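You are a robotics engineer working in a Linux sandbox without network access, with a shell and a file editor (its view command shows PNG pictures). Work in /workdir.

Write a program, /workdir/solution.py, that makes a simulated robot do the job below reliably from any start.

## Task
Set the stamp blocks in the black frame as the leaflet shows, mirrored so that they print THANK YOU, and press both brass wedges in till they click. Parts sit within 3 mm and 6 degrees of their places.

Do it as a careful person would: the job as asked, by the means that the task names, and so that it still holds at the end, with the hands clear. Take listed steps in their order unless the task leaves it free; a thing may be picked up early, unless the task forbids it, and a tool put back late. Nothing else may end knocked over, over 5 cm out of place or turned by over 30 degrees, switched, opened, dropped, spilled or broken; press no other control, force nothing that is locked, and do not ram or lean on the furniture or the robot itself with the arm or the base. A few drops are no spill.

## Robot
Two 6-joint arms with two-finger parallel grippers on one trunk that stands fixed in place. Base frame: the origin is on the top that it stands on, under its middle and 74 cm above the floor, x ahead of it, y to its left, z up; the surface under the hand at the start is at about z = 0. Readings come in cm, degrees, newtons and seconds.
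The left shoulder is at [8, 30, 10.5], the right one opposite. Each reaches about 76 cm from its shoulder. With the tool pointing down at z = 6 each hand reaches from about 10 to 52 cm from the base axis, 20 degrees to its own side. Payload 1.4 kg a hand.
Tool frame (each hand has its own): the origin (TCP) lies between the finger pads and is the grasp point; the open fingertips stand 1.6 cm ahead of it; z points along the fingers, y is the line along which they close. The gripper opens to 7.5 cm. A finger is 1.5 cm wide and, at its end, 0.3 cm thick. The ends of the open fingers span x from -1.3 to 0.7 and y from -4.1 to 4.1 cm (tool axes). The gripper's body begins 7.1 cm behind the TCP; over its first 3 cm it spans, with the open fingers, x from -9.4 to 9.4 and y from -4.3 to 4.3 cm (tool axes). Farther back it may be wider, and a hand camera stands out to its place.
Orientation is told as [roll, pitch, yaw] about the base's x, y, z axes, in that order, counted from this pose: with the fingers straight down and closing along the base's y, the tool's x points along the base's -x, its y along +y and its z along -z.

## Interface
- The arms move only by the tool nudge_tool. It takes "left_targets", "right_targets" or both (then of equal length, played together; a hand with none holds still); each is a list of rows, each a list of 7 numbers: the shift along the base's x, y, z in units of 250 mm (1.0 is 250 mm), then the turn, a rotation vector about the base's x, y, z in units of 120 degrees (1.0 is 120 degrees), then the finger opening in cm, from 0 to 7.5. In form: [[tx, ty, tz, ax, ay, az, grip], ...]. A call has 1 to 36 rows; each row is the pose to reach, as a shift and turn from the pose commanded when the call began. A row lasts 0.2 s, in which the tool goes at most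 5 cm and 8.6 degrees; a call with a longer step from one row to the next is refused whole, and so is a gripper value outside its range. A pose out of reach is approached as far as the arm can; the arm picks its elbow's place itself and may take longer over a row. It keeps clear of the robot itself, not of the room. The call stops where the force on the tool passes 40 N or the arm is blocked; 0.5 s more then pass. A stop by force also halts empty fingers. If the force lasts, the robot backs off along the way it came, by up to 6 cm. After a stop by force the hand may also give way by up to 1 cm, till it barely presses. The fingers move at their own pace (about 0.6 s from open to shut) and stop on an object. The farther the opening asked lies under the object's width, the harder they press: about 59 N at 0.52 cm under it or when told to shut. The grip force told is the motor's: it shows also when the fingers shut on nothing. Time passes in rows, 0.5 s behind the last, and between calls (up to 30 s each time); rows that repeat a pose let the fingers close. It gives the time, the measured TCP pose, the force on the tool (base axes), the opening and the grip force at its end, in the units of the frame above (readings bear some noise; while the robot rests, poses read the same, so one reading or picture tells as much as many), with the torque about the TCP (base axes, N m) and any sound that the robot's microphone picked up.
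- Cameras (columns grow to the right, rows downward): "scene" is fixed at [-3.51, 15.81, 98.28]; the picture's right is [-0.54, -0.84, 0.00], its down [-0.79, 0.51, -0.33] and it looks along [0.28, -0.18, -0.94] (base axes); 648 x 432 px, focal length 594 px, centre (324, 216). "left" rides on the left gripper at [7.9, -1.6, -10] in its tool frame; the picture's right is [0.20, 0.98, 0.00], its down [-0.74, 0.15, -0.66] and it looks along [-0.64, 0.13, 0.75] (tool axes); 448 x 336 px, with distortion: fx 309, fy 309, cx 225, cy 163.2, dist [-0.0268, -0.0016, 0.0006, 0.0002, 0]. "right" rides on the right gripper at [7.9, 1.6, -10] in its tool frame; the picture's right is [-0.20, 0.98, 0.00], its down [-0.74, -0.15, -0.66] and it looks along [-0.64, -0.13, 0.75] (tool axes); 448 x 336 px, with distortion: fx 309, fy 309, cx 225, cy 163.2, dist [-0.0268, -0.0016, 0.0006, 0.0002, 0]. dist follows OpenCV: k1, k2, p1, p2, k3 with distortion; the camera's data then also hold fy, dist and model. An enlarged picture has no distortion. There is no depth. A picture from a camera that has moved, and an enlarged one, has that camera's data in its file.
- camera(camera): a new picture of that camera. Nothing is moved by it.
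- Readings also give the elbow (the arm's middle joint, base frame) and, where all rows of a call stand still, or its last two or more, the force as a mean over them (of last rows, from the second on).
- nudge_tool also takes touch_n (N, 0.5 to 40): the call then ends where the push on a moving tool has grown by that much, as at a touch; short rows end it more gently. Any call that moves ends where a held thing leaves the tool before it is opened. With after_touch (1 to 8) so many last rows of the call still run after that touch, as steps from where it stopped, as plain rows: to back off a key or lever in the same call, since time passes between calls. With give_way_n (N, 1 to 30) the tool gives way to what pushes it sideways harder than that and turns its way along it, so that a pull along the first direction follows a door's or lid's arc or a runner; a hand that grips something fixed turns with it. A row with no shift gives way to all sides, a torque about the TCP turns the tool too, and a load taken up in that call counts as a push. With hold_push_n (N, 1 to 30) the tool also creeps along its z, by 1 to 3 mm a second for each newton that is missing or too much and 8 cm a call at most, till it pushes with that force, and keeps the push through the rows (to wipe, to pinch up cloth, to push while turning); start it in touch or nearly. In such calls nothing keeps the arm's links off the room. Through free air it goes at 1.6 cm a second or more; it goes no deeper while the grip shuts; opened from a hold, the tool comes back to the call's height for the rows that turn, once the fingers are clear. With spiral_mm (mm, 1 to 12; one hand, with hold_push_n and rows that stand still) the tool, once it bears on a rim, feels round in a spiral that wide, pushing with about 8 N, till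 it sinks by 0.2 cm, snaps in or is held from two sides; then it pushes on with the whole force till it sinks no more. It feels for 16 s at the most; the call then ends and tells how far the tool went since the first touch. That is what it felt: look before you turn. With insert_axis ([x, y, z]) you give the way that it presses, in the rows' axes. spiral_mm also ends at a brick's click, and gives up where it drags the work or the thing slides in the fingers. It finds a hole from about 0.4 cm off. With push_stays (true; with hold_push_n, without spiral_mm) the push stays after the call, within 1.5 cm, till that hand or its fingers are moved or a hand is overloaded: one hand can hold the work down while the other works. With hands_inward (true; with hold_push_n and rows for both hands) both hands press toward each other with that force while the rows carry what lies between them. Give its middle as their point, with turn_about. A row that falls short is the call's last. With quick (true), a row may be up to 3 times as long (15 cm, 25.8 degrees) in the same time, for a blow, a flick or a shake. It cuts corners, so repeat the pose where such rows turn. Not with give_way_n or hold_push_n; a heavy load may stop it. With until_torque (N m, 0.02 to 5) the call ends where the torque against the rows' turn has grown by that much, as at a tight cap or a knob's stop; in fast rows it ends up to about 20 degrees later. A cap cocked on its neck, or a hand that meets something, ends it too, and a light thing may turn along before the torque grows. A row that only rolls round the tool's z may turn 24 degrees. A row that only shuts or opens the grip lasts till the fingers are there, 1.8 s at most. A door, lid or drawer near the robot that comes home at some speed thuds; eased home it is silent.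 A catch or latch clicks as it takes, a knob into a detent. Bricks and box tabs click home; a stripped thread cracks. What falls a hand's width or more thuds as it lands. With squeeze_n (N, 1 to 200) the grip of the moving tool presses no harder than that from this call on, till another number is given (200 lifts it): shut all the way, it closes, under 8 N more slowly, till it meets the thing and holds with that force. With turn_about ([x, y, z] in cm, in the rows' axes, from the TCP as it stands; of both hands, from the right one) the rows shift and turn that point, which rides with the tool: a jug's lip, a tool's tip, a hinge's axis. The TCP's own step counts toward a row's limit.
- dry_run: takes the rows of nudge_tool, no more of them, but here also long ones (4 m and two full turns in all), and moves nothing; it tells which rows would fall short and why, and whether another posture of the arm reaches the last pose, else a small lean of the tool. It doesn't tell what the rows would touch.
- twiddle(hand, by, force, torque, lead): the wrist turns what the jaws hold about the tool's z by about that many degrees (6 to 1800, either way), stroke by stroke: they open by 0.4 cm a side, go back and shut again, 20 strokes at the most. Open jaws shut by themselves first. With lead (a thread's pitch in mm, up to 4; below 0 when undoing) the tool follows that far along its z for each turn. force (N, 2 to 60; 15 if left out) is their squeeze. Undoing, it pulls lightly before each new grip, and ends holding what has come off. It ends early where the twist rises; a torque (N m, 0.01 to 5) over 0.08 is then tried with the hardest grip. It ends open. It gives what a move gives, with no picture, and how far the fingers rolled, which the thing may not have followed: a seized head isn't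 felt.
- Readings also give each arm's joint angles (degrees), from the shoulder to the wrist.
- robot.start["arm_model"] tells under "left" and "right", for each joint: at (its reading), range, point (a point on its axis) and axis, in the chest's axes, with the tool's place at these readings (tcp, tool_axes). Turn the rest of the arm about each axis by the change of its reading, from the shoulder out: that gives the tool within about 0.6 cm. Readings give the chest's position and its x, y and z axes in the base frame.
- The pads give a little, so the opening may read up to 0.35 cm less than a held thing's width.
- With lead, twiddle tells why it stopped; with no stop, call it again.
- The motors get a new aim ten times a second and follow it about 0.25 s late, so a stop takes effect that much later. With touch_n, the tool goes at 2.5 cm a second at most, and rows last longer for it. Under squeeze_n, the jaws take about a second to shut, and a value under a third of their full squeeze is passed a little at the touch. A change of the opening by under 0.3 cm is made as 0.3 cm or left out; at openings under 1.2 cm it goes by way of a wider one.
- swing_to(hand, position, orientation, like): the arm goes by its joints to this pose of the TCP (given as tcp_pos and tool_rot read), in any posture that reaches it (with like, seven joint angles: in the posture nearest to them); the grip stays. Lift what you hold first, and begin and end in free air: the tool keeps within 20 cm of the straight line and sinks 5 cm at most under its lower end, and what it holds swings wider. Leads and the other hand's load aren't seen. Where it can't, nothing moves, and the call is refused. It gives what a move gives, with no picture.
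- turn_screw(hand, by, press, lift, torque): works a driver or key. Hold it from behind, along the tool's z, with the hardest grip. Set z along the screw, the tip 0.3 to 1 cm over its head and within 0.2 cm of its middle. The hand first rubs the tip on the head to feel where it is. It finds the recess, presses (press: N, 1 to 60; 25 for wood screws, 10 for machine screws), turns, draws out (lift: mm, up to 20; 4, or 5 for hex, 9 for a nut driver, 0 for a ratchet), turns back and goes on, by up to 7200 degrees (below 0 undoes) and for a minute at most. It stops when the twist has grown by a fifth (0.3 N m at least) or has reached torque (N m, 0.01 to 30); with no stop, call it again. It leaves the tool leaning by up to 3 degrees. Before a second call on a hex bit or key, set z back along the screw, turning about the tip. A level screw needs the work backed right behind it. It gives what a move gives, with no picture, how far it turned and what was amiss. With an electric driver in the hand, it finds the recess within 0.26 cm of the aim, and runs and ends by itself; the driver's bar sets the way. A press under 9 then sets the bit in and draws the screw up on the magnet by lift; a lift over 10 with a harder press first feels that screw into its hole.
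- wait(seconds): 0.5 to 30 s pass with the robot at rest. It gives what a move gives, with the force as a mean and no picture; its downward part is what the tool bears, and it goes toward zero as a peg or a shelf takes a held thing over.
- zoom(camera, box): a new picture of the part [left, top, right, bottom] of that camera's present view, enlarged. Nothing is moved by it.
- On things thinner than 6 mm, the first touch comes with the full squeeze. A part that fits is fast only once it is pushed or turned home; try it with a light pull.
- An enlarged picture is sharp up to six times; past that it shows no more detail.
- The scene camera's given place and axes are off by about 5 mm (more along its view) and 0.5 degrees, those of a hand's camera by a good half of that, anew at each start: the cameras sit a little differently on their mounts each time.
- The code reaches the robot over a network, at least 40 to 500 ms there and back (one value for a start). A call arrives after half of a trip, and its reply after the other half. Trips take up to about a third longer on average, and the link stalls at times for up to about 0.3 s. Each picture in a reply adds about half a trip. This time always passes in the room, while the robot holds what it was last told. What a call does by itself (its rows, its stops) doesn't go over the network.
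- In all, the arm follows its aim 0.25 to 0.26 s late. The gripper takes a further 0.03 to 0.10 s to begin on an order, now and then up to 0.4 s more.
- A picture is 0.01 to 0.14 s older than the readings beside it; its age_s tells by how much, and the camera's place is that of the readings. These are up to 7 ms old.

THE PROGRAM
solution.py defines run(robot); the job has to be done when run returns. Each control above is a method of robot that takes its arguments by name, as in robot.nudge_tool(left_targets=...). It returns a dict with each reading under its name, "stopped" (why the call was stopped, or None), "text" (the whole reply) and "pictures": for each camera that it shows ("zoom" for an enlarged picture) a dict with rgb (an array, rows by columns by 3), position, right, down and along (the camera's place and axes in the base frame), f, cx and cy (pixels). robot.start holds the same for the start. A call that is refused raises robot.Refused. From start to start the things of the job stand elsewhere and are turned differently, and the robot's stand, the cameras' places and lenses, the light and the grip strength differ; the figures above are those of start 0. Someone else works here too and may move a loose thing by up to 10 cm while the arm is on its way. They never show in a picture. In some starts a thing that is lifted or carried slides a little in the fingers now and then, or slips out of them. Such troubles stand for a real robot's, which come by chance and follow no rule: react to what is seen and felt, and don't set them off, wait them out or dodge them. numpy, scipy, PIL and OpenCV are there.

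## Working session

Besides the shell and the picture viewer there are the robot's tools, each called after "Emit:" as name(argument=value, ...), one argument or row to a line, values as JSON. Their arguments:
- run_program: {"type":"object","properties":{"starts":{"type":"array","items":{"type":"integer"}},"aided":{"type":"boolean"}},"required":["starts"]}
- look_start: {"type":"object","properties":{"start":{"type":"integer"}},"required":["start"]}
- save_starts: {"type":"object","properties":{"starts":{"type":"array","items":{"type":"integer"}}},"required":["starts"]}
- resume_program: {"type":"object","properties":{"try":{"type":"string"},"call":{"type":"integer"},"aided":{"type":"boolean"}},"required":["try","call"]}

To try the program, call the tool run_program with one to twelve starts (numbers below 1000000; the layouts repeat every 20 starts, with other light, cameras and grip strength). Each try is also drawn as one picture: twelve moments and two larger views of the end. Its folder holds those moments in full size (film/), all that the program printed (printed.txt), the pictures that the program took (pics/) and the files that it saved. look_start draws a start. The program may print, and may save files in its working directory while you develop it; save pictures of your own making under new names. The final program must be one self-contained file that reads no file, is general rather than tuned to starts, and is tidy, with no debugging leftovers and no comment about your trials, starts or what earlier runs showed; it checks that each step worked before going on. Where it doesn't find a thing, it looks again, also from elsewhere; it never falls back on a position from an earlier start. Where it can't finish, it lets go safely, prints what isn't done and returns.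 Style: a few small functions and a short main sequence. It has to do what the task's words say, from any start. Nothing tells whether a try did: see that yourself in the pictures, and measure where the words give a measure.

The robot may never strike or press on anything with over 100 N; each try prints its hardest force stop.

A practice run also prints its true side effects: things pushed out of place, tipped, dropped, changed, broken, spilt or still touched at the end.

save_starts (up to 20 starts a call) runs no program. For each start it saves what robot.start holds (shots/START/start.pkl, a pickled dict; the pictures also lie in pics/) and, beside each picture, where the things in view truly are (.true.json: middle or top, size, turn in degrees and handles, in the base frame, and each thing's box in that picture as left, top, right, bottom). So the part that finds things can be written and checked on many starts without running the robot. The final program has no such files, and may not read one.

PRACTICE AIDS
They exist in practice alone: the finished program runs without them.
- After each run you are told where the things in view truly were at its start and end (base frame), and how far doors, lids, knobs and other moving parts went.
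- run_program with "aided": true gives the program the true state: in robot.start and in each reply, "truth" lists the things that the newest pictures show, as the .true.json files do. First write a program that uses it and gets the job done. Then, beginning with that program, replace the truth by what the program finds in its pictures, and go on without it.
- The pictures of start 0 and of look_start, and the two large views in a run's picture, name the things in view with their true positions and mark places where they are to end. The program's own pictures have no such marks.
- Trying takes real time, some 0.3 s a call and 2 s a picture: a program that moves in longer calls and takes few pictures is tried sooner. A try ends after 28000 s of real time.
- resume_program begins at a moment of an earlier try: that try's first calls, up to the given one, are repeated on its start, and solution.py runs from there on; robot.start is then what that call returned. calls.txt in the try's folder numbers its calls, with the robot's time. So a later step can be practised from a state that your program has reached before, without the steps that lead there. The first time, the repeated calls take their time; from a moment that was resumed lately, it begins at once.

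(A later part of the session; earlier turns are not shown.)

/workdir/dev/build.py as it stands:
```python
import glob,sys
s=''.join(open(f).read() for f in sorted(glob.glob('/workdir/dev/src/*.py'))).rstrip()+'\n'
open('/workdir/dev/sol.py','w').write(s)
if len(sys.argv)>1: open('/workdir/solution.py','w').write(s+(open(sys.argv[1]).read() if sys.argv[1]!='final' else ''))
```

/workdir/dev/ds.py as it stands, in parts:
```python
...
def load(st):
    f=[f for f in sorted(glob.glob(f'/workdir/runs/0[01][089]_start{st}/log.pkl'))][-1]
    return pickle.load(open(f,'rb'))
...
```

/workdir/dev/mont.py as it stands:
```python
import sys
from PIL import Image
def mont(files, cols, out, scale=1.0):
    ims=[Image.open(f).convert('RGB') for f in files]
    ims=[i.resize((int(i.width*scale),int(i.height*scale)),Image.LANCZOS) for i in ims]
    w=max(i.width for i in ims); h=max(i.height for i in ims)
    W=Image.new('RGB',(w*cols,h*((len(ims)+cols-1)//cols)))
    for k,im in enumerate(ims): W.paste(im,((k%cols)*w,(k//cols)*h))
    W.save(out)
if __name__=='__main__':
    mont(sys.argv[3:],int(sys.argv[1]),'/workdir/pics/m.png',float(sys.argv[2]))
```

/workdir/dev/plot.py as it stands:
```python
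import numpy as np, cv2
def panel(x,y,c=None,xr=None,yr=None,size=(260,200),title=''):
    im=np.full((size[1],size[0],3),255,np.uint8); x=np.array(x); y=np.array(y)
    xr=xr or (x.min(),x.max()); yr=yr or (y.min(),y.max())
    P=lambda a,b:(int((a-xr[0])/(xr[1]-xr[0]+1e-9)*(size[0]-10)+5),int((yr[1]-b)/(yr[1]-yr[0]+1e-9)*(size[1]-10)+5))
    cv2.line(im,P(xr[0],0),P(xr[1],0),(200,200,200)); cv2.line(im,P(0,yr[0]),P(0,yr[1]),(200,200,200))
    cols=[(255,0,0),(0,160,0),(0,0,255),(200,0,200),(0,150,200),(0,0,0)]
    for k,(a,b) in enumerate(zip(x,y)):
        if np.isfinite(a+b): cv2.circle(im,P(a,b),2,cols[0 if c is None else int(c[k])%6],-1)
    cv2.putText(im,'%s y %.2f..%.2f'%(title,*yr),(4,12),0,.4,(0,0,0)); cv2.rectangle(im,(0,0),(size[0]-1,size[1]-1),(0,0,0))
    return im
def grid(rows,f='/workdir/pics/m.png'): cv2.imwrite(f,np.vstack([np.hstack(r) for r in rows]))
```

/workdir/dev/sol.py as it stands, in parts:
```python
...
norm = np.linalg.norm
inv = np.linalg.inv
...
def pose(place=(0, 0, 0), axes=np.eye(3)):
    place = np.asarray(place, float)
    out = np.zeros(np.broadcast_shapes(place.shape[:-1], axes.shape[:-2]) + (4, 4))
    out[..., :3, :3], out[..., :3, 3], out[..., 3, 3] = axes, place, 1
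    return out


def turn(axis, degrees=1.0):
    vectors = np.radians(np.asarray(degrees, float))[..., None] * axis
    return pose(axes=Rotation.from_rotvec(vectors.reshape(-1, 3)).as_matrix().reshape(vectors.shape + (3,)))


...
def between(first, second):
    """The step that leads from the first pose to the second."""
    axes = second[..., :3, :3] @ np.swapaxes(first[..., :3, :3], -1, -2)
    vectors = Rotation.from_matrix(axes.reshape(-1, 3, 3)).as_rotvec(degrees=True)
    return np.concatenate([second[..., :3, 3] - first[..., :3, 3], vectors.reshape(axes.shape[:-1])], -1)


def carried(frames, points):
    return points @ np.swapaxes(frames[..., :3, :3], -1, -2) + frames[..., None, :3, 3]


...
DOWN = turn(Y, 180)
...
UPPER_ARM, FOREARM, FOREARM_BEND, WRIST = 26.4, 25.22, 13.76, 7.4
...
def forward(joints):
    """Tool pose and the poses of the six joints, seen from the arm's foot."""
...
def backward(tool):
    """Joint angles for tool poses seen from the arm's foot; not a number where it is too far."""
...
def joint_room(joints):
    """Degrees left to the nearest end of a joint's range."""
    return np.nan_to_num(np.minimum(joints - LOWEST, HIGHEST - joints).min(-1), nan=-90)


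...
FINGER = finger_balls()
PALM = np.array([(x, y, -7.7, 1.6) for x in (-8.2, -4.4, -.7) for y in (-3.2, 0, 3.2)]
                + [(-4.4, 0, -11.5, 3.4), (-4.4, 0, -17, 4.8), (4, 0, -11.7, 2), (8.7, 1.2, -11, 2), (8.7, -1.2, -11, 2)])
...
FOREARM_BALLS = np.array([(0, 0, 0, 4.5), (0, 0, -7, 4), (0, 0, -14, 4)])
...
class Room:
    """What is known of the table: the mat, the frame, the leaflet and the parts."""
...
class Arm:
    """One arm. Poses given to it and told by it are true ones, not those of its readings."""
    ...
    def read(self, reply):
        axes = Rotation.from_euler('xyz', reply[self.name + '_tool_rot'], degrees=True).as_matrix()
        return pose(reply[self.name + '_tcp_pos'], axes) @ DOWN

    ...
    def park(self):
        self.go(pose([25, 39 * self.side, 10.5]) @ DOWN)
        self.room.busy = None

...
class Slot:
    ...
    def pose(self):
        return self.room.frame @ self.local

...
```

View /workdir/pics/m.png

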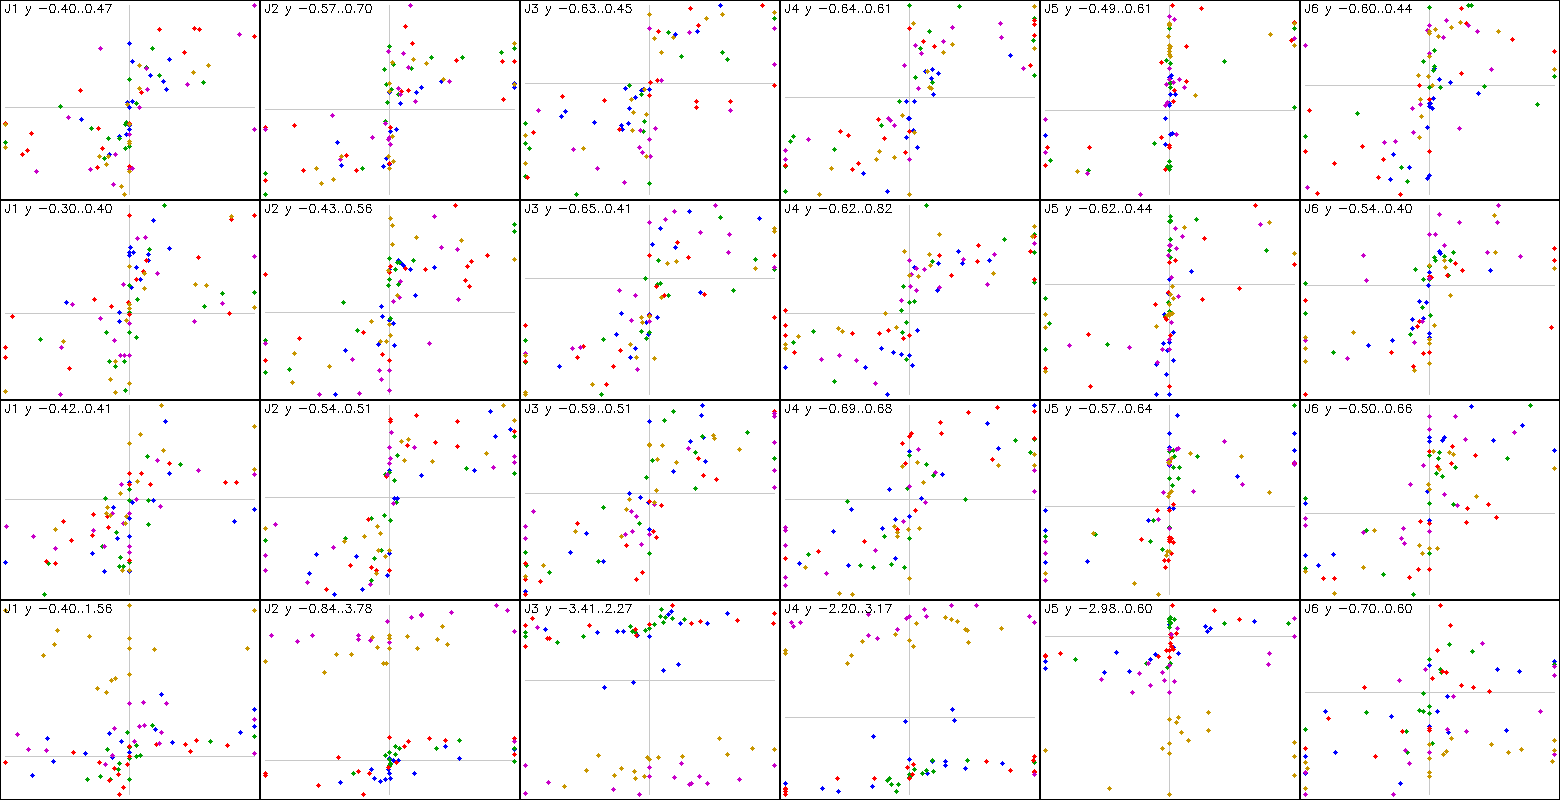

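```bash
cd /workdir; cat > dev/t_fric2.py <<'E'
import sys,pickle; sys.path.insert(0,'/workdir/dev')
from sol import *; from plot import *
np.set_printoptions(precision=2,suppress=True,linewidth=200)
data=[]
for s in (0,3,8,13,17):
  D=pickle.load(open(f'runs/013_start{s}/fric.pkl','rb')); L=D['log']
  for k,l in enumerate(L):
    t=[x for x in l['text'].splitlines() if not any(w in x for w in ('left_','right_','chest','time_s','joints allow'))]
    if t: print(s,k,t)
  for i in (0,1):
    F=inv(D['feet'][i]); C=np.array([l['paths'][i][-1] for l in L]); R=np.array([l['read'][i] for l in L])
    off=between(C,R)
    bad=np.flatnonzero((norm(off[:,:3],axis=1)>.6)|(norm(off[:,3:],axis=1)>1.5)); n=bad[0] if len(bad) else len(L)
    data.append((s,i,[backward(F@l['paths'][i]) for l in L[:n]],backward(F@R[:n]),[l['rep'] for l in L[:n]]))
def predict(paths,q,d,meas=True):
    out=[];cur=paths[0][0]
    for p,qq in zip(paths,q):
        for c in p: cur=np.clip(cur,c-d,c+d)
        out.append(cur)
        if meas: cur=qq
    return np.array(out)
allr=[]
for s,i,paths,q,rep in data:
    ds=np.arange(0,.7,.02); err=np.array([((predict(paths,q,d)-q)[1:]**2).mean(0)**.5 for d in ds])
    d=ds[err.argmin(0)]; 
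    P=predict(paths,q,np.array([.24,.32,.34,.38,.38,.32])); e=between(forward(q)[0],forward(P)[0])[1:]; e0=between(forward(q)[0],forward(np.array([p[-1] for p in paths]))[0])[1:]
    print(s,i,len(q),'d',d,'rms',err.min(0),'cart',(e**2).mean(0)[:3]**.5,'raw',(e0**2).mean(0)[:3]**.5)
    allr.append((q,P,np.array([p[-1] for p in paths]),rep))
rows=[]
for q,P,C,rep in allr[:4]:
    rows.append([panel((C-P)[:,j],(C-q)[:,j],np.array(rep),title='J%d'%(j+1),yr=(-.7,.7)) for j in range(6)])
grid(rows)
E
python3 dev/t_fric2.py
```

```text
13 5 ["right hand out of reach, approached as far as the arm can: row 2 (row 2: the arm would meet the robot's body; short by 0.4 cm and 0.0 degrees)"]
13 49 ['right hand out of reach, approached as far as the arm can: row 7 (row 7: joint 4 at its end (1 is at the shoulder); short by 0.4 cm and 3.0 degrees)']
0 0 80 d [0.18 0.3  0.26 0.34 0.36 0.26] rms [0.12 0.13 0.16 0.15 0.12 0.18] cart [0.07 0.07 0.06] raw [0.13 0.09 0.12]
0 1 80 d [0.16 0.26 0.28 0.36 0.32 0.2 ] rms [0.11 0.13 0.19 0.16 0.12 0.14] cart [0.06 0.06 0.08] raw [0.11 0.08 0.13]
3 0 80 d [0.16 0.32 0.28 0.36 0.3  0.28] rms [0.11 0.12 0.14 0.16 0.11 0.17] cart [0.06 0.06 0.06] raw [0.1  0.08 0.12]
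3 1 80 d [0.24 0.26 0.26 0.38 0.44 0.28] rms [0.21 0.37 0.19 0.26 0.39 0.21] cart [0.12 0.1  0.06] raw [0.14 0.12 0.11]
8 0 80 d [0.14 0.22 0.26 0.28 0.34 0.2 ] rms [0.13 0.15 0.17 0.1  0.13 0.14] cart [0.06 0.07 0.08] raw [0.09 0.08 0.11]
8 1 80 d [0.14 0.3  0.24 0.34 0.4  0.22] rms [0.13 0.16 0.22 0.16 0.13 0.19] cart [0.09 0.06 0.09] raw [0.11 0.09 0.12]
13 0 5 d [0.14 0.18 0.18 0.32 0.38 0.26] rms [0.04 0.04 0.1  0.2  0.05 0.19] cart [0.06 0.07 0.12] raw [0.05 0.09 0.14]
13 1 5 d [0.12 0.48 0.26 0.24 0.22 0.14] rms [0.31 0.07 0.16 0.24 0.09 0.33] cart [0.04 0.1  0.04] raw [0.05 0.11 0.11]
17 0 80 d [0.2  0.32 0.26 0.34 0.34 0.28] rms [0.16 0.13 0.16 0.16 0.12 0.18] cart [0.06 0.07 0.05] raw [0.08 0.1  0.12]
17 1 80 d [0.2  0.26 0.28 0.38 0.36 0.28] rms [0.17 0.16 0.19 0.18 0.16 0.18] cart [0.08 0.07 0.08] raw [0.12 0.08 0.14]
```

```bash
cd /workdir
cat > dev/x_dry.py <<'E'


import pickle
def run(robot):
    rng = np.random.default_rng(int(robot.start['left_tcp_pos'][2] * 100))
    room = Room(pose([28, 0, .6]))
    arms = [Arm(robot, name, room) for name in ('left', 'right')]
    for a in arms: a.park()
    log = []
    for k in range(260):
        a = arms[k % 2]
        while True:
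            low = rng.random() < .7
            T = pose([rng.uniform(6, 45), a.side * rng.uniform(-25, 30), rng.uniform(2, 6) if low else rng.uniform(6, 16)]) @ turn(Z, rng.uniform(-180, 180)) @ turn(Y, rng.uniform(0, 55)) @ turn(Z, rng.choice([0, 180])) @ DOWN
            q = backward(inv(a.foot) @ T)
            if joint_room(q) > 2 and (a.side * q[0] < -55 or q[1] < -15 or T[0, 3] < 18): break
        qs = a.joints + np.linspace(0, 1, 31)[1:, None] * (q - a.joints)
        steps = between(a.reading, a.foot @ forward(qs)[0]) / np.repeat([25, 120], 3)
        try: t = robot.dry_run(**{a.name + '_targets': np.c_[steps, np.full(len(steps), 7.5)].tolist()})['text']
        except robot.Refused as e: t = 'REFUSED ' + str(e)
        log.append((a.name, a.foot, qs, t))
    pickle.dump(log, open('dry.pkl', 'wb'))
E
python3 dev/build.py dev/x_dry.py; python3 - <<'E'
import sys,pickle; sys.path.insert(0,'/workdir/dev')
from sol import *
D=pickle.load(open('runs/013_start13/fric.pkl','rb')); l=D['log'][5]; print(l['paths'][1][:,:3,3].round(1), backward(inv(D['feet'][1])@l['paths'][1]).round(1))
E
```

```text
[[ 24.  -26.2   9.8]
 [ 24.  -26.2   9.1]
 [ 24.  -26.2   8.8]] [[  4.7 -37.6 137.8  53.   14.4  24.9]
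 [  4.5 -37.7 139.4  51.6  14.5  25.1]
 [  4.5 -37.7 140.1  50.9  14.5  25.2]]
```

Emit:
run_program(
  starts=[0,13],
)

```text
start 0: the program ran to its end; ended at 76 s after 262 calls; force stops 0; side effects: none; picture: runs/014_start0/film.png
truly, at the start (base frame, cm): letter block middle [36.7, -5.6, 1.9], turned -54.0 degrees; letter block middle [34.1, 2.4, 1.9], turned -87.0 degrees; letter block middle [43.3, -20.1, 1.3], turned 151.0 degrees; letter block middle [18.1, -0.9, 1.9], turned 25.0 degrees; letter block middle [21.8, 18.0, 1.9], turned -170.0 degrees; flower block middle [27.5, -24.1, 1.9], turned 175.0 degrees; letter block middle [33.0, 9.8, 1.9], turned 106.0 degrees; letter block middle [34.0, -23.9, 1.9], turned -107.0 degrees; letter block middle [18.5, 4.7, 1.9], turned 103.0 degrees; heart block middle [12.7, -16.4, 0.8], turned -3.0 degrees; brass wedge middle [18.1, 13.7, 1.3], turned 66.0 degrees; brass wedge middle [28.5, 22.5, 1.3], turned 24.0 degrees; leaflet middle [55.8, 7.2, 13.3], turned -97.0 degrees; craft mat middle [27.5, -1.0, 0.3], turned -90.0 degrees; stamp frame middle [26.0, -1.0, 1.7], turned -90.0 degrees
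truly, at the end (base frame, cm): letter block middle [36.7, -5.6, 1.9], turned -54.0 degrees; letter block middle [34.1, 2.4, 1.9], turned -87.0 degrees; letter block middle [43.3, -20.1, 1.3], turned 151.0 degrees; letter block middle [18.1, -0.9, 1.9], turned 25.0 degrees; letter block middle [21.8, 18.0, 1.9], turned -170.0 degrees; flower block middle [27.5, -24.1, 1.9], turned 175.0 degrees; letter block middle [33.0, 9.8, 1.9], turned 106.0 degrees; letter block middle [34.0, -23.9, 1.9], turned -107.0 degrees; letter block middle [18.5, 4.7, 1.9], turned 103.0 degrees; heart block middle [12.7, -16.4, 0.8], turned -3.0 degrees; brass wedge middle [18.1, 13.7, 1.3], turned 66.0 degrees; brass wedge middle [28.5, 22.5, 1.3], turned 24.0 degrees; stamp frame middle [26.0, -1.0, 1.7], turned -90.0 degrees; craft mat middle [27.5, -1.0, 0.3], turned -90.0 degrees; leaflet middle [55.8, 7.2, 13.3], turned -97.0 degrees

start 13: the program ran to its end; ended at 131 s after 262 calls; force stops 0; side effects: none; picture: runs/014_start13/film.png
truly, at the start (base frame, cm): letter block middle [40.6, 1.5, 1.9], turned 143.0 degrees; letter block middle [47.8, -15.2, 0.8], turned 84.0 degrees; letter block middle [35.3, -10.5, 1.9], turned 135.0 degrees; letter block middle [34.1, 8.3, 1.9], turned 32.0 degrees; letter block middle [39.1, 27.4, 1.3], turned 72.0 degrees; flower block middle [42.0, -24.9, 1.9], turned 137.0 degrees; letter block middle [46.7, 13.3, 1.3], turned -116.0 degrees; letter block middle [23.3, 11.8, 1.9], turned -10.0 degrees; letter block middle [31.6, -22.1, 1.9], turned -9.0 degrees; heart block middle [28.0, -15.3, 1.9], turned 81.0 degrees; brass wedge middle [29.4, 24.1, 0.9], turned 90.0 degrees; brass wedge middle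 [23.3, -10.1, 1.3], turned 69.0 degrees; stamp frame middle [31.0, -1.0, 1.7], turned -90.0 degrees; craft mat middle [32.5, -1.0, 0.3], turned -90.0 degrees; leaflet middle [59.6, -0.3, 13.3], turned -91.0 degrees
truly, at the end (base frame, cm): letter block middle [40.6, 1.5, 1.9], turned 143.0 degrees; letter block middle [47.8, -15.2, 0.8], turned 84.0 degrees; letter block middle [35.3, -10.5, 1.9], turned 135.0 degrees; letter block middle [34.1, 8.3, 1.9], turned 32.0 degrees; letter block middle [39.1, 27.4, 1.3], turned 72.0 degrees; flower block middle [42.0, -24.9, 1.9], turned 137.0 degrees; letter block middle [46.7, 13.3, 1.3], turned -116.0 degrees; letter block middle [23.3, 11.8, 1.9], turned -10.0 degrees; letter block middle [31.6, -22.1, 1.9], turned -9.0 degrees; heart block middle [28.0, -15.3, 1.9], turned 81.0 degrees; brass wedge middle [29.4, 24.1, 0.9], turned 90.0 degrees; brass wedge middle [23.3, -10.1, 1.3], turned 69.0 degrees; stamp frame middle [31.0, -1.0, 1.7], turned -90.0 degrees; craft mat middle [32.5, -1.0, 0.3], turned -90.0 degrees
```

```bash
cd /workdir; cat > dev/t_dry.py <<'E'
import sys,pickle,re,collections; sys.path.insert(0,'/workdir/dev')
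from sol import *; from plot import *
np.set_printoptions(precision=1,suppress=True,linewidth=200)
L=sum((pickle.load(open(f'runs/014_start{s}/dry.pkl','rb')) for s in (0,13)),[])
c=collections.Counter(re.sub(r'[-\d.]+','#',re.sub(r'(#, )+','',re.sub(r'[-\d.]+','#',l[3])))[:220] for l in L)
for k,v in c.most_common(8): print(v,repr(k))
print([l[3] for l in L if 'body' in l[3]][0])
E
python3 dev/t_dry.py
```

```text
337 'every row is in reach'
41 "left hand would fall short: row # (row #: the arm would meet the robot's body; short by # cm and # degrees; no clear posture reaches the last pose from here; it does with the tool turned by [#] degrees about the base axe"
40 "right hand would fall short: row # (row #: the arm would meet the robot's body; short by # cm and # degrees; no clear posture reaches the last pose from here; it does with the tool turned by [#] degrees about the base ax"
38 "left hand would fall short: row # (row #: the arm would meet the robot's body; short by # cm and # degrees; no clear posture reaches the last pose from here)"
38 "right hand would fall short: row # (row #: the arm would meet the robot's body; short by # cm and # degrees; no clear posture reaches the last pose from here)"
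6 'right hand would fall short: row # (row #: joint # at its end (# is at the shoulder); short by # cm and # degrees; another posture of the arm reaches the last pose)'
5 'left hand would fall short: row # (row #: joint # at its end (# is at the shoulder); short by # cm and # degrees; another posture of the arm reaches the last pose)'
4 'left hand would fall short: row # (row #: joint # at its end (# is at the shoulder); short by # cm and # degrees; no clear posture reaches the last pose from here; it does with the tool turned by [#] degrees about the ba'
right hand would fall short: row 21, 22, 23, 24, 25, 26, 27, 28, 29, 30 (row 21: the arm would meet the robot's body; short by 1.1 cm and 3.0 degrees; another posture of the arm reaches the last pose)
```

```bash
cd /workdir; cat >> dev/t_dry.py <<'E'
ok=[];bad=[]
for name,foot,qs,t in L:
    side=1 if name=='left' else -1
    m=re.search(r'\(row (\d+): (.*?);',t)
    qs=qs*[side,1,1,1,side,side]
    if not m: ok+=list(qs[5:])
    else:
        r=int(m[1])-1
        ok+=list(qs[5:r])
        if 'body' in m[2]: bad.append(qs[r])
ok=np.array(ok);bad=np.array(bad); pickle.dump((ok,bad),open('dev/dry.pkl','wb'))
print(len(ok),len(bad))
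A=np.r_[ok[::3],bad]; c=np.r_[np.ones(len(ok[::3])),2*np.ones(len(bad))]
F=pose([6,30,0]); T,K=forward(A); T=F@T; K=F@K
S=(420,340)
w=K[:,3,:3,3]; e=K[:,2,:3,3]; cam=carried(T,np.array([[8.7,0,-11]]))[:,0]; wc=K[:,4,:3,3]
grid([[panel(A[:,0],A[:,1],c,size=S,title='J1,J2 x %.0f..%.0f'%(A[:,0].min(),A[:,0].max())),panel(A[:,1],A[:,2],c,size=S,title='J2,J3 x %.0f..%.0f'%(A[:,1].min(),A[:,1].max())),panel(A[:,2],A[:,3],c,size=S,title='J3,J4 x %.0f..%.0f'%(A[:,2].min(),A[:,2].max()))],
      [panel(p[:,1],p[:,0],c,size=S,xr=(-30,50),yr=(-15,50),title=n) for p,n in ((T[:,:3,3],'tcp'),(wc,'wrist'),(cam,'cam'))]])
E
python3 dev/t_dry.py | tail -1
```

```text
11904 160
```

View /workdir/pics/m.png

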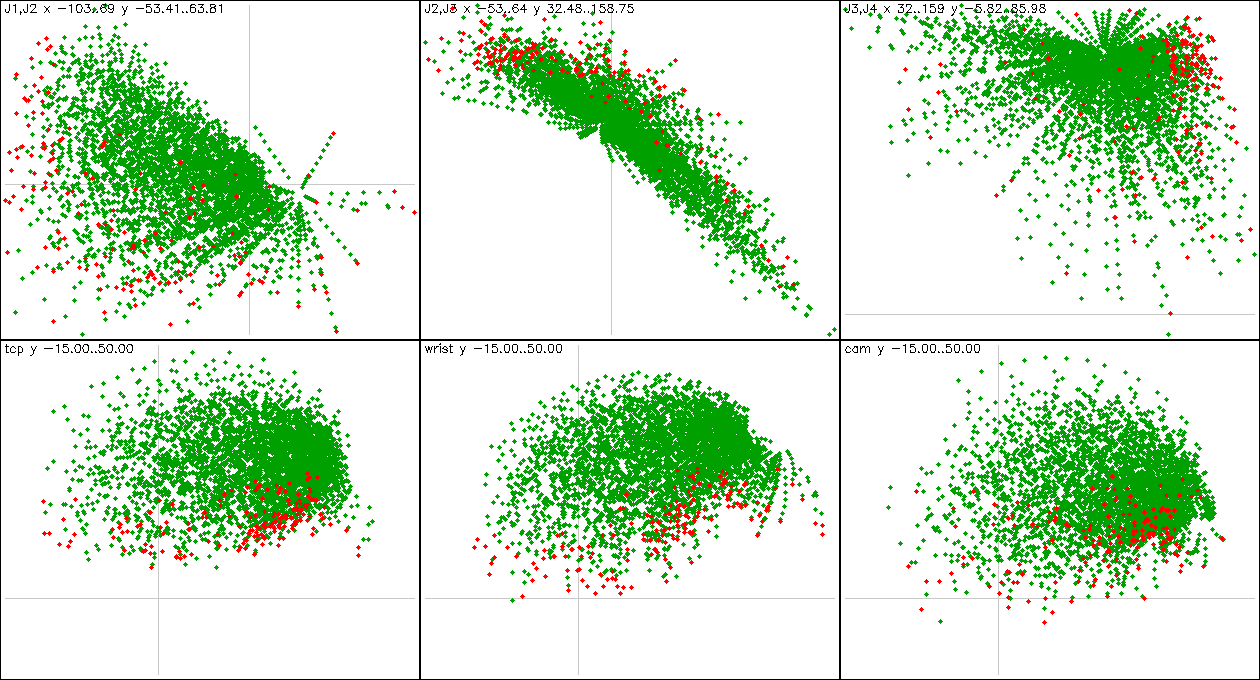

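```bash
cd /workdir; cat > dev/t_dry2.py <<'E'
import sys,pickle,re,collections; sys.path.insert(0,'/workdir/dev')
from sol import *; from plot import *
np.set_printoptions(precision=1,suppress=True,linewidth=200)
ok,bad=pickle.load(open('dev/dry.pkl','rb'))
F=pose([6,30,0])
def feats(A):
    T,K=forward(A); T=F@T; K=F@K; out={}
    def seg(P,a,b):
        d=(b-a)[:,None]; t=(((P-a[:,None])*d).sum(-1)/(d*d).sum(-1)).clip(0,1); return norm(P-a[:,None]-t[...,None]*d,axis=-1)
    e=K[:,2,:3,3]; w=K[:,3,:3,3]; sh=K[:,1,:3,3]; wc=K[:,4,:3,3]
    lin=lambda a,b:a[:,None]+np.linspace(0,1,15)[:,None]*(b-a)[:,None]
    groups=dict(tips=carried(T,np.array([[0,3.9,1.3],[0,-3.9,1.3]])),plate=carried(T,np.array([[x,y,-7.7] for x in (-9,-4.4,0) for y in (-4,0,4)])),cyl=carried(T,np.array([[-4.4,0,z] for z in (-9,-11,-14,-17)])),
        cam=carried(T,np.array([[8.7,-1.7,-11]])),wrist=lin(w,wc),fore=lin(e,w),upper=lin(sh,e))
    one=np.ones((len(A),1))
    for n,P in groups.items():
        out[n+'-trunk']=norm(P[...,:2],axis=-1).min(1)
        out[n+'-trunkx']=np.maximum(P[...,0],np.abs(P[...,1])-10).min(1)
        if n not in ('upper',): out[n+'-base']=seg(P,one*[6,30,0],one*[6,30,7]).min(1); out[n+'-shoulder']=norm(P-sh[:,None],axis=-1).min(1)
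        if n not in ('upper','fore'): out[n+'-upper']=seg(P,sh,e).min(1)
        if n in ('cam',): out[n+'-fore']=seg(P,e,w).min(1)
        out[n+'-obase']=seg(P,one*[6,-30,0],one*[6,-30,12]).min(1)
    return out
fo,fb=feats(ok),feats(bad); left=np.ones(len(bad),bool); lost=np.zeros(len(ok),bool)
for it in range(8):
    best=max(((((fb[k]<t)&left).sum()-.25*((fo[k]<t)&~lost).sum()),k,t) for k in fo for t in np.arange(2,25,.25))
    _,k,t=best; print(k,t,'explains',((fb[k]<t)&left).sum(),'ok lost',((fo[k]<t)&~lost).sum(),'min ok %.1f'%fo[k].min()); left&=~(fb[k]<t); lost|=fo[k]<t
print(left.sum()); print(np.c_[bad[left],(F@forward(bad[left])[0])[:,:3,3]][:40])
E
python3 dev/t_dry2.py
```

```text
plate-upper 7.75 explains 43 ok lost 73 min ok 5.6
cam-upper 5.75 explains 28 ok lost 55 min ok 4.7
plate-trunk 5.75 explains 19 ok lost 29 min ok 2.0
cyl-obase 14.25 explains 8 ok lost 5 min ok 13.2
cam-trunk 4.25 explains 8 ok lost 13 min ok 0.9
cam-shoulder 6.5 explains 8 ok lost 13 min ok 5.8
wrist-trunkx 3.5 explains 6 ok lost 7 min ok 2.1
tips-base 7.75 explains 6 ok lost 16 min ok 4.2
34
[[-48.6 -21.6 140.6  63.3  -5.1  57.8  10.9  16.6   4.9]
 [  4.3 -34.  136.5  75.1 -10.8  38.   16.4  25.    9.6]
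 [-68.9 -26.3 138.5  66.2   8.2  75.2   9.6  15.5   6. ]
 [-44.1 -20.  137.8  63.4   0.7 -27.1  16.8  22.5   5.3]
 [-55.7 -36.4 151.4  51.8  43.4  58.1  21.   23.5   4.9]
 [-92.7  20.9 126.   66.5  41.6 -42.8  18.4  12.1   4.8]
 [-64.3 -28.3 138.1  66.   -9.6 -56.3  12.8  17.8   6.6]
 [-60.9  15.1 127.6  71.7   1.6  -5.2  12.2  20.5   2.8]
 [-60.5 -25.5 140.6  65.8 -11.8 -76.6  13.5  18.2   4.8]
 [-29.9 -30.7 142.4  44.5 -20.8 -28.6  21.   16.8   6.5]
 [-88.7  33.1  90.3  66.9  15.3 -55.3  14.7  -3.5   2.4]
 [ -4.1 -39.3 136.5  68.3 -16.5 -35.2  18.7  26.8   9.6]
 [-68.4 -30.2 139.1  69.6  -5.  -67.9  13.1  19.1   6.7]
 [-60.8 -45.4 157.4  23.6  24.6  17.2  21.4  14.2   6. ]
 [-86.7  29.6 100.6  11.2  32.1  33.6  15.5 -18.5   2.2]
 [-61.7  13.5 124.1  77.4   6.6 -11.6  14.1  20.8   5.1]
 [-48.8 -30.7 154.7  20.5  -1.4  -2.   20.6  12.9   2.3]
 [-77.7 -19.3 153.1  47.7  39.2 -76.5  22.4  19.7   5.2]
 [-90.1  35.2  87.6  79.2  16.4 -33.1  12.9   0.8   4.2]
 [-71.6 -10.4 138.1  67.7  10.4 -29.9  14.2  21.7   4.7]
 [-39.5 -17.3 138.5  66.6 -10.5  52.8  11.4  17.1   5.6]
 [-82.4   9.4 120.9  39.3  46.5  69.   19.3   0.2   3.5]
 [-75.6  20.1 120.1  84.5  14.  -13.7  13.8  19.7   6.8]
 [-91.4  10.5 133.7  56.5  41.3 -60.1  19.4  11.9   4.6]
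 [-54.7  17.8 122.4  83.5  -6.2   1.3  10.6  20.2   6.4]
 [-25.2 -11.8 139.6  67.5 -14.4  42.3  12.5  19.2   5. ]
 [-80.  -22.7 140.   65.3   4.8 -60.8  13.4  18.    5.4]
 [-85.6   0.7 132.8   0.   25.3  18.3  14.7  -7.5   5.5]
 [-76.4 -27.7 139.2  62.1  -9.3 -50.   10.1  15.9   6. ]
 [-76.3  -3.1 152.   52.3  41.5 -56.6  21.7  23.8   3.6]
 [-65.9   2.3 130.5  76.2  10.  -17.2  13.9  22.5   6.1]
 [-21.  -22.5 133.6  60.9   0.2  -6.8  21.1  24.8   7.3]
 [-83.8   3.8 127.9  37.6  47.9  69.   18.6   2.7   3.5]
 [-23.6  -1.  137.5  67.7 -19.4  34.5  12.3  18.7   4.5]]
```

```bash
cd /workdir; cat > dev/t_dry3.py <<'E'
import sys,pickle,re,collections; sys.path.insert(0,'/workdir/dev')
from sol import *; from plot import *
from scipy.optimize import minimize
np.set_printoptions(precision=1,suppress=True,linewidth=200)
ok,bad=pickle.load(open('dev/dry.pkl','rb'))
F=pose([6,30,0])
def pre(A):
    T,K=forward(A); T=F@T; K=F@K
    f=FINGER[[0,2,9,11,15,17,18,20]]+[0,3.75,0,0]
    H=np.r_[f,f*[1,-1,1,1],PALM]; H=np.delete(H,-1 if 0 else -2,0)
    P=carried(T,H[:,:3]); W=carried(K[:,3]@turn(Y,180-FOREARM_BEND-A[:,3]),FOREARM_BALLS[:,:3])
    return dict(r=H[:,3],up=carried(inv(K[:,1]),P),sw=carried(inv(K[:,0]),P),P=np.concatenate([P,W],1),R=np.r_[H[:,3],FOREARM_BALLS[:,3]])
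def bg(P,c,h):
    b=np.abs(P-c)-h; return norm(b.clip(0),axis=-1)+b.max(-1).clip(None,0)
def gaps(D,p):
    return np.stack([(bg(D['up'],[p[0],0,13],[p[1],p[2],13+p[3]])-D['r']).min(1)-p[4],
        (bg(D['sw'],[p[5],0,0],[p[6],p[7],8])-D['r']).min(1)-p[8],
        (bg(D['P'],[0,0,0],[p[9],p[10],90])-D['R']).min(1)-p[11],
        (bg(D['P'],[6,-30,0],[1,1,14])-D['R']).min(1)-p[12],
        (bg(D['P'],[6,30,0],[p[13],p[14],0])-D['R']).min(1)-p[15]],1)
p0=np.array([0,2,2,2,3, 0,2,2,3, 1,1,3, 8, 3.5,10,1.])
Do,Db=pre(ok),pre(bad); near=gaps(Do,p0).min(1)<3.5; Do={k:(v[near] if v.ndim>1 else v) for k,v in Do.items()}; print(near.sum())
sig=lambda x:1/(1+np.exp(-x.clip(-30,30)))
def loss(p,s): return sig(gaps(Db,p).min(1)/s).sum()+.6*sig(-gaps(Do,p).min(1)/s).sum()+.02*((p-p0)**2).sum()
p=p0
for s in (.5,.25):
    p=minimize(loss,p,args=(s,),method='L-BFGS-B',options=dict(maxiter=40,eps=.02)).x
    gb,go=gaps(Db,p),gaps(Do,p); print(p,'bad missed',(gb.min(1)>0).sum(),(gb.min(1)>.7).sum(),'ok lost',(go.min(1)<0).sum(),(go.min(1)<-.7).sum(),np.bincount(gb.argmin(1)))
m=gb.min(1)>.5; print(np.c_[bad[m],(F@forward(bad[m])[0])[:,:3,3],gb[m]])
m=go.min(1)<-.9; print(np.c_[ok[near][m],(F@forward(ok[near][m])[0])[:,:3,3],go[m]][:20])
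E
OMP_NUM_THREADS=1 python3 dev/t_dry3.py
```

```text
3230
[-1.6  0.4  1.4  2.   1.2  0.3  2.3  1.7  2.6 -1.5 -0.7  0.7  4.6  3.5  9.1 -0.2] bad missed 142 132 ok lost 13 8 [21 86 40  9  4]
[ 0.2  2.2  0.4  2.   0.5 -1.3  0.7 -1.1  7.3 -0.8 -0.2  0.1  4.5  3.5  9.6  0.5] bad missed 113 73 ok lost 26 13 [24 84 40  9  3]
[[-51.8 -35.1 136.4 ...  18.9  37.4   7.2]
 [-48.6 -21.6 140.6 ...  13.   35.3   2.8]
 [-80.  -17.1 145.5 ...   3.9  23.8   5.2]
 ...
 [-12.7 -35.5 140.6 ...  26.5  43.   11.3]
 [-15.2 -21.9 143.7 ...  26.8  45.2   7.5]
 [-23.6  -1.  137.5 ...  18.8  38.6   2.6]]
[[  10.1   -0.9  140.8   68.4  -16.6    9.7   14.    25.9    3.7    2.    -1.1   26.6   46.6    2.1]
 [   9.5   -0.8  142.2   68.3  -17.4   11.2   13.3   25.4    3.6    2.1   -1.5   25.8   46.     1.6]
 [   9.    -0.7  143.7   68.1  -18.3   12.8   12.6   24.8    3.6    1.6   -2.    25.1   45.4    1.1]
 [ -96.    13.1  100.9   70.4   42.7  -77.3   17.2   -1.9   15.2   18.7   20.4   -1.1   16.1   20.9]
 [  33.1   15.1  134.1   71.6   -9.6    3.5   14.1   31.7    2.9    0.9   -0.9   32.3   52.8    1.4]
 [  33.6   15.9  135.    71.6  -10.     4.5   13.7   31.3    2.9    0.9   -1.7   31.8   52.4    1. ]
 [  34.1   16.7  135.9   71.6  -10.4    5.5   13.4   30.9    2.9    1.    -2.4   31.3   52.     0.8]
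 [  34.6   17.5  136.8   71.6  -10.8    6.6   13.    30.4    2.9    1.1   -3.    30.8   51.6    0.7]
 [ -98.3   37.7   64.3   77.3   48.4   85.3    9.2  -14.2   10.4   18.1   31.3   -1.3    4.1   30.5]
 [-102.4   39.1   62.6   77.5   50.    89.     6.2  -15.2   10.4   18.    32.    -2.6    3.5   31. ]
 [ -78.8   12.2   93.4   72.     4.9   64.9    9.7   -1.8   11.1   19.    20.2   -1.    16.2   20. ]]
```

```bash
cd /workdir; python3 - <<'E'
s=open('dev/t_dry3.py').read()
s=s.replace("def loss(p,s): return sig(gaps(Db,p).min(1)/s).sum()+.6*sig(-gaps(Do,p).min(1)/s).sum()+.02*((p-p0)**2).sum()","def loss(p,s): return np.log(1+((gaps(Db,p).min(1)+.2)/s/2)**2).sum()+.5*np.log(1+(gaps(Do,p).min(1).clip(None,0)/s/2)**2).sum()+.02*((p-p0)**2).sum()")
s=s.replace("linewidth=200","linewidth=200,threshold=9999").replace("m=gb.min(1)>.5;","m=gb.min(1)>1.2; print(np.percentile(gb.min(1),[5,25,50,75,90,95]));")
s=s.replace("print(np.c_[bad[m],","print(np.c_[bad[m],np.array([bg(Db['up'][m],[0,0,13],[0,0,15]).argmin(1)]).T,").replace("[:20])","[:0])")
open('dev/t_dry3.py','w').write(s)
E
OMP_NUM_THREADS=1 python3 dev/t_dry3.py; python3 dev/mont.py 2 1.3 runs/013_start13/film/$(ls runs/013_start13/film | sed -n 2p) shots/6/pics/000_scene.png; ls runs/013_start13/film
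```

```text
3230
[ 0.3  2.3  2.6  3.9  0.6 -0.4  1.6  2.   2.6 -2.5  3.1  2.4  5.6 -1.7  7.3  6.7] bad missed 82 33 ok lost 104 31 [85  0 40  9 26]
[ 0.4  2.4  2.8  4.1  0.3 -0.4  1.6  2.   2.6 -2.6  3.   2.5  5.8 -1.7  7.1  6.9] bad missed 85 35 ok lost 101 31 [84  0 40  9 27]
[-2.1 -0.4  0.   0.5  1.3  2.6]
[[ -80.   -17.1  145.5   21.7  -15.3  -24.6   28.     7.9    4.3    2.5    5.2    7.6    1.2   22.6    2.3]
 [ -87.    25.3   98.6   56.5    3.9  -84.9   26.    13.4   -6.1    2.    20.2   26.4    2.9   10.1   17.4]
 [ -70.3   -7.1  138.    15.7  -37.9  -42.9   28.     9.    -1.6    4.8   14.2   16.     3.4   17.9    9.1]
 [ -88.7   33.1   90.3   66.9   15.3  -55.3   28.    14.7   -3.5    2.4   17.5   25.3    2.7    9.8   16.6]
 [  20.7  -43.3  140.9   72.2  -22.2  106.8   18.    22.7   25.4   11.8    2.2    4.7   19.    46.9    8.6]
 [ -86.7   29.6  100.6   11.2   32.1   33.6   26.    15.5  -18.5    2.2   23.9   34.2    3.7    1.3   23. ]
 [ -81.1    5.2  119.1   52.2    4.1   46.1   28.     8.1    3.5    3.6   14.7   17.1    1.4   18.6   10. ]
 [-100.8   -6.5  142.    47.5   38.7  -74.5   14.    16.     9.4    5.8    8.6   10.3    1.3   26.2    3.1]
 [ -77.7  -19.3  153.1   47.7   39.2  -76.5   19.    22.4   19.7    5.2    4.2    5.7    9.6   33.9    1.3]
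 [ -90.1   35.2   87.6   79.2   16.4  -33.1   28.    12.9    0.8    4.2   11.2   22.1    2.    10.2   13. ]
 [ -82.4    9.4  120.9   39.3   46.5   69.     7.    19.3    0.2    3.5   18.6   21.5    3.3   18.7   14.1]
 [ -85.4  -22.5  142.4   24.2    0.5   -0.1   28.     8.3    3.4    5.8    5.     7.5    2.    22.8    2.7]
 [ -85.5   -1.   123.7   38.     9.3   23.3   28.     9.3    0.6    4.6   12.2   14.     3.    16.5    9. ]
 [ -85.6    0.7  132.8    0.    25.3   18.3   28.    14.7   -7.5    5.5   19.3   20.8    3.3   11.7   11.6]
 [ -82.8   11.1  115.9   26.9   26.5   35.3   28.    15.8   -6.4    3.8   21.    22.8    2.6   11.4   14.4]
 [ -88.7   50.1   62.    69.4   32.2  -87.2   26.    19.6  -16.2    4.7   17.8   36.7    2.8    1.7   26.1]
 [ -88.8  -29.4  145.4   77.    49.2  -73.1   16.    21.5   21.3   13.7    1.6    4.1    9.    36.9    5.1]
 [ -83.3    8.5  118.    34.7   -2.8   -8.2   28.     9.6   -2.6    2.7   13.7   15.3    3.3   13.9    8.9]
 [ -83.8    3.8  127.9   37.6   47.9   69.     7.    18.6    2.7    3.5   16.9   18.8    2.6   20.9   11.4]]
[]
00_0s.png
01_11s.png
02_30s.png
03_45s.png
04_64s.png
05_75s.png
06_91s.png
07_104s.png
08_125s.png
09_139s.png
10_165s.png
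11_175s.png
```

View /workdir/pics/m.png

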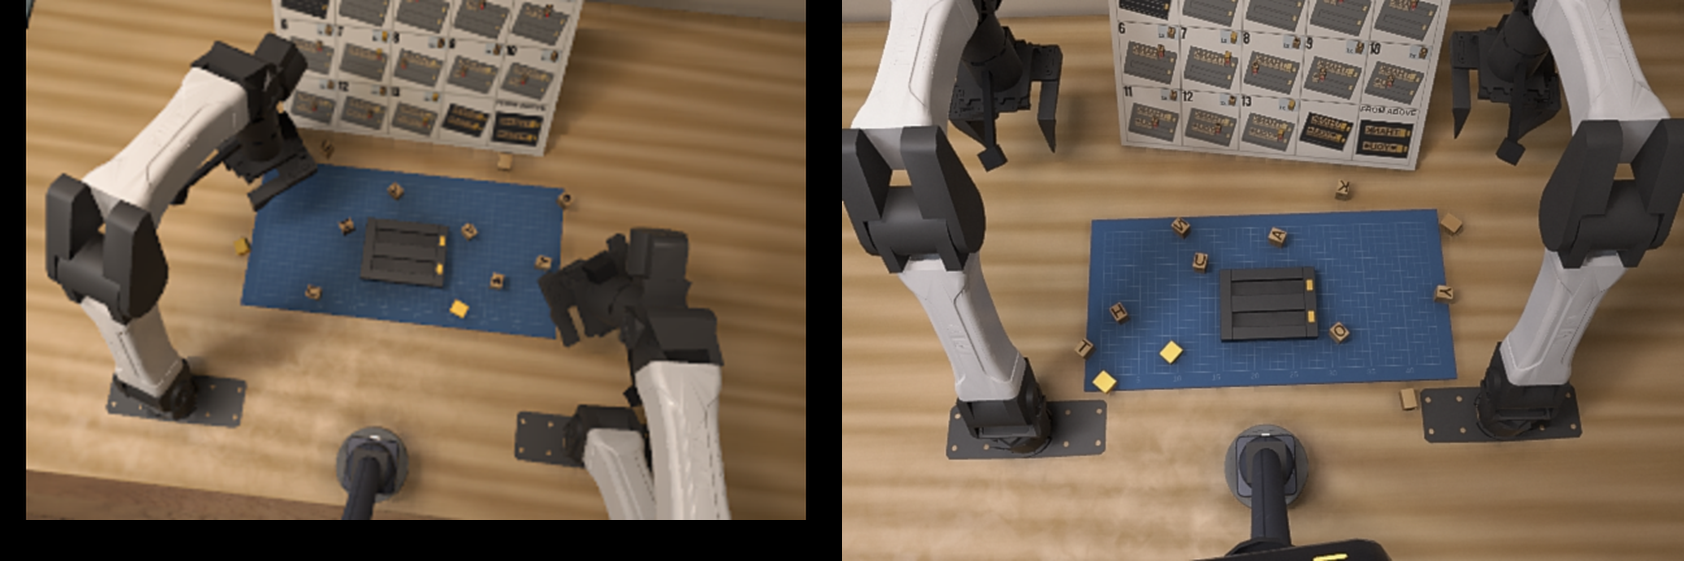

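```bash
cd /workdir
cat dev/ds.py | head -40; cat dev/t_plan.py; cat dev/t_rec2.py | head -50
```

```text
import sys,pickle,glob,os,time; sys.path.insert(0,'/workdir/dev')
from sol import *
from PIL import Image
np.set_printoptions(precision=2,suppress=True,linewidth=200)
def mk(e):
    v=View(dict(rgb=e['rgb'],f=e['f'],cx=e['c'][0],cy=e['c'][1],position=e['pose'][:3,3],right=e['pose'][:3,0],down=e['pose'][:3,1],along=e['pose'][:3,2])); v.free=e['free']; return v
def load(st):
    f=[f for f in sorted(glob.glob(f'/workdir/runs/0[01][089]_start{st}/log.pkl'))][-1]
    return pickle.load(open(f,'rb'))
def show(ims,cols,name='m',scale=1):
    h=max(i.shape[0] for i in ims); w=max(i.shape[1] for i in ims)
    W=np.zeros((h*((len(ims)+cols-1)//cols),w*cols,3),'u1')
    for k,i in enumerate(ims):
        if i.ndim==2: i=np.dstack([i]*3)
        W[k//cols*h:k//cols*h+i.shape[0],k%cols*w:k%cols*w+i.shape[1]]=i
    if scale!=1: W=cv2.resize(W,None,fx=scale,fy=scale,interpolation=cv2.INTER_AREA)
    Image.fromarray(W).save(f'/workdir/pics/{name}.png')
def isp(t): return 'block' in t['name'] or 'wedge' in t['name']
def remask(v,tool,opening=7.5):
    class A: pass
    a=A(); a.opening=opening; a.tool=tool; v.free=np.ones_like(v.free); return Arm.masked(a,v)
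from ds import *
from multiprocessing import Pool
import sol
cv2.setNumThreads(1)
class R: pass
def true_part(t,W):
    """pose guess from truth (lying parts: from fits)"""
def world(st):
    D=load(st); S=pickle.load(open(f'/workdir/shots/{st}/start.pkl','rb')); r=R(); r.start=S
    room=Room(D['mat']); room.views=[remask(mk(e),e['tool']) for e in D['log']]; room.find_frame(); room.find_leaflet()
    last={}
    for x in pickle.load(open('mar.pkl','rb')):
        if x['st']==st and not x['rej']: last[x['i']]=x
    for x in last.values():
        p=Part(WEDGE if x['name']=='wedge' else BLOCK,D['W']@x['pose']); p.evidence=x['ev']; p.evidence[0,NAMES.index(x['name']) if p.shape is BLOCK else 0]+=2; room.parts.append(p)
    return room,[Arm(r,n,room) for n in ('left','right')]
def one(st):
    room,arms=world(st); out=[]; U=[]; loose=list(room.parts)
    for row,y in zip(ROWS,CHANNEL_Y):
        for k,name in enumerate(row):
            c=[p for p in loose if p.name==name] or [p for p in loose if p.shape is (WEDGE if k==5 else BLOCK) and p.name=='K']
            slot=room.frame@pose([-3.95+1.6*k,y,1.2] if k<5 else [4,y,1.15])
            if not c:
                p=Part(BLOCK,slot); p.seated=True; room.parts.append(p); continue
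            p=c[0]; loose.remove(p); s=f'{name}'; t0=time.time()
            for n in range(5):
                try:
                    arm,tool=choose_grip(arms,p,slot); arm.load=p; arm.hold=inv(tool)@p.pose
                    goal,fin=choose_place(arms,arm,slot); T=goal@inv(arm.hold); arm.load=None
                except Trouble as e: s+=' !!'+str(e)+str(p.place); break
                ln=lambda T: np.degrees(np.arccos(-T[2,2].clip(-1,1)))*np.sign(-T[2,0])
                s+=f' {arm.name[0]}{ln(tool):.0f}>{ln(T):.0f}'; g=inv(p.pose)@tool; U.append((p.shape is WEDGE,np.abs(g[:3,1]).argmax(),fin,*np.round(carried(g,np.array([[.07,0,1.1]]))[0],1)+0)); p.pose=goal
                if fin: break
            p.pose=slot; p.seated=True; out.append((s,n,time.time()-t0))
    return out,U
if __name__=='__main__':
    print({k.half[0]:len(v[0]) for k,v in GRIPS.items()})
    O=Pool(2).map(one,range(20))
    import collections; print(sorted(collections.Counter(tuple(map(float,u)) for o in O for u in o[1] if u[2]).items())); O=[o[0] for o in O]
    for st,o in enumerate(O): print(st,' | '.join(x[0] for x in o if x[1]>0 or '!' in x[0] or '45' in x[0]))
    A=np.array([x[1:] for o in O for x in o]); print(np.bincount(A[:,0].astype(int)),A[:,1].mean(),A[:,1].max())
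from ds import *
R=pickle.load(open('rec.pkl','rb'))
for r in R:
    w='wedge' in r['t']['name']; r['bad']=(w!=(r['name']=='wedge')) or r['err']>.35 or min(abs(r['tilt']-r['t']['tilt']),abs(180-r['tilt']-r['t']['tilt']))>7 or (r['t']['tilt']==0 and abs((r['dyaw']+90)%180-90)>5)
print(len(R),'bad',sum(r['bad'] for r in R),'dt',np.mean([r['dt'] for r in R]))
print('good sup',np.percentile([r['sup'] for r in R if not r['bad']],[0,1,3,10,50]),'err',np.percentile([r['err'] for r in R if not r['bad']],[50,90,99]))
B=[r for r in R if r['bad']]; ims=[]
print(' '.join('%.2f/%.2f'%(r['sup'],r['sh']) for r in B))
for r in sorted(B,key=lambda r:-r['sup']*min(1,r['sh']+.2))[:20]:
    im=r['im'].copy(); cv2.putText(im,f"{r['st']}:{r['i']} {r['name']} s{r['sup']:.2f} v{r['sh']:.2f} e{r['err']:.2f} t{r['tilt']:.0f}/{r['t']['tilt']}",(3,20),0,.6,(255,255,255),2); ims.append(im)
show(ims,5,scale=.8)
```

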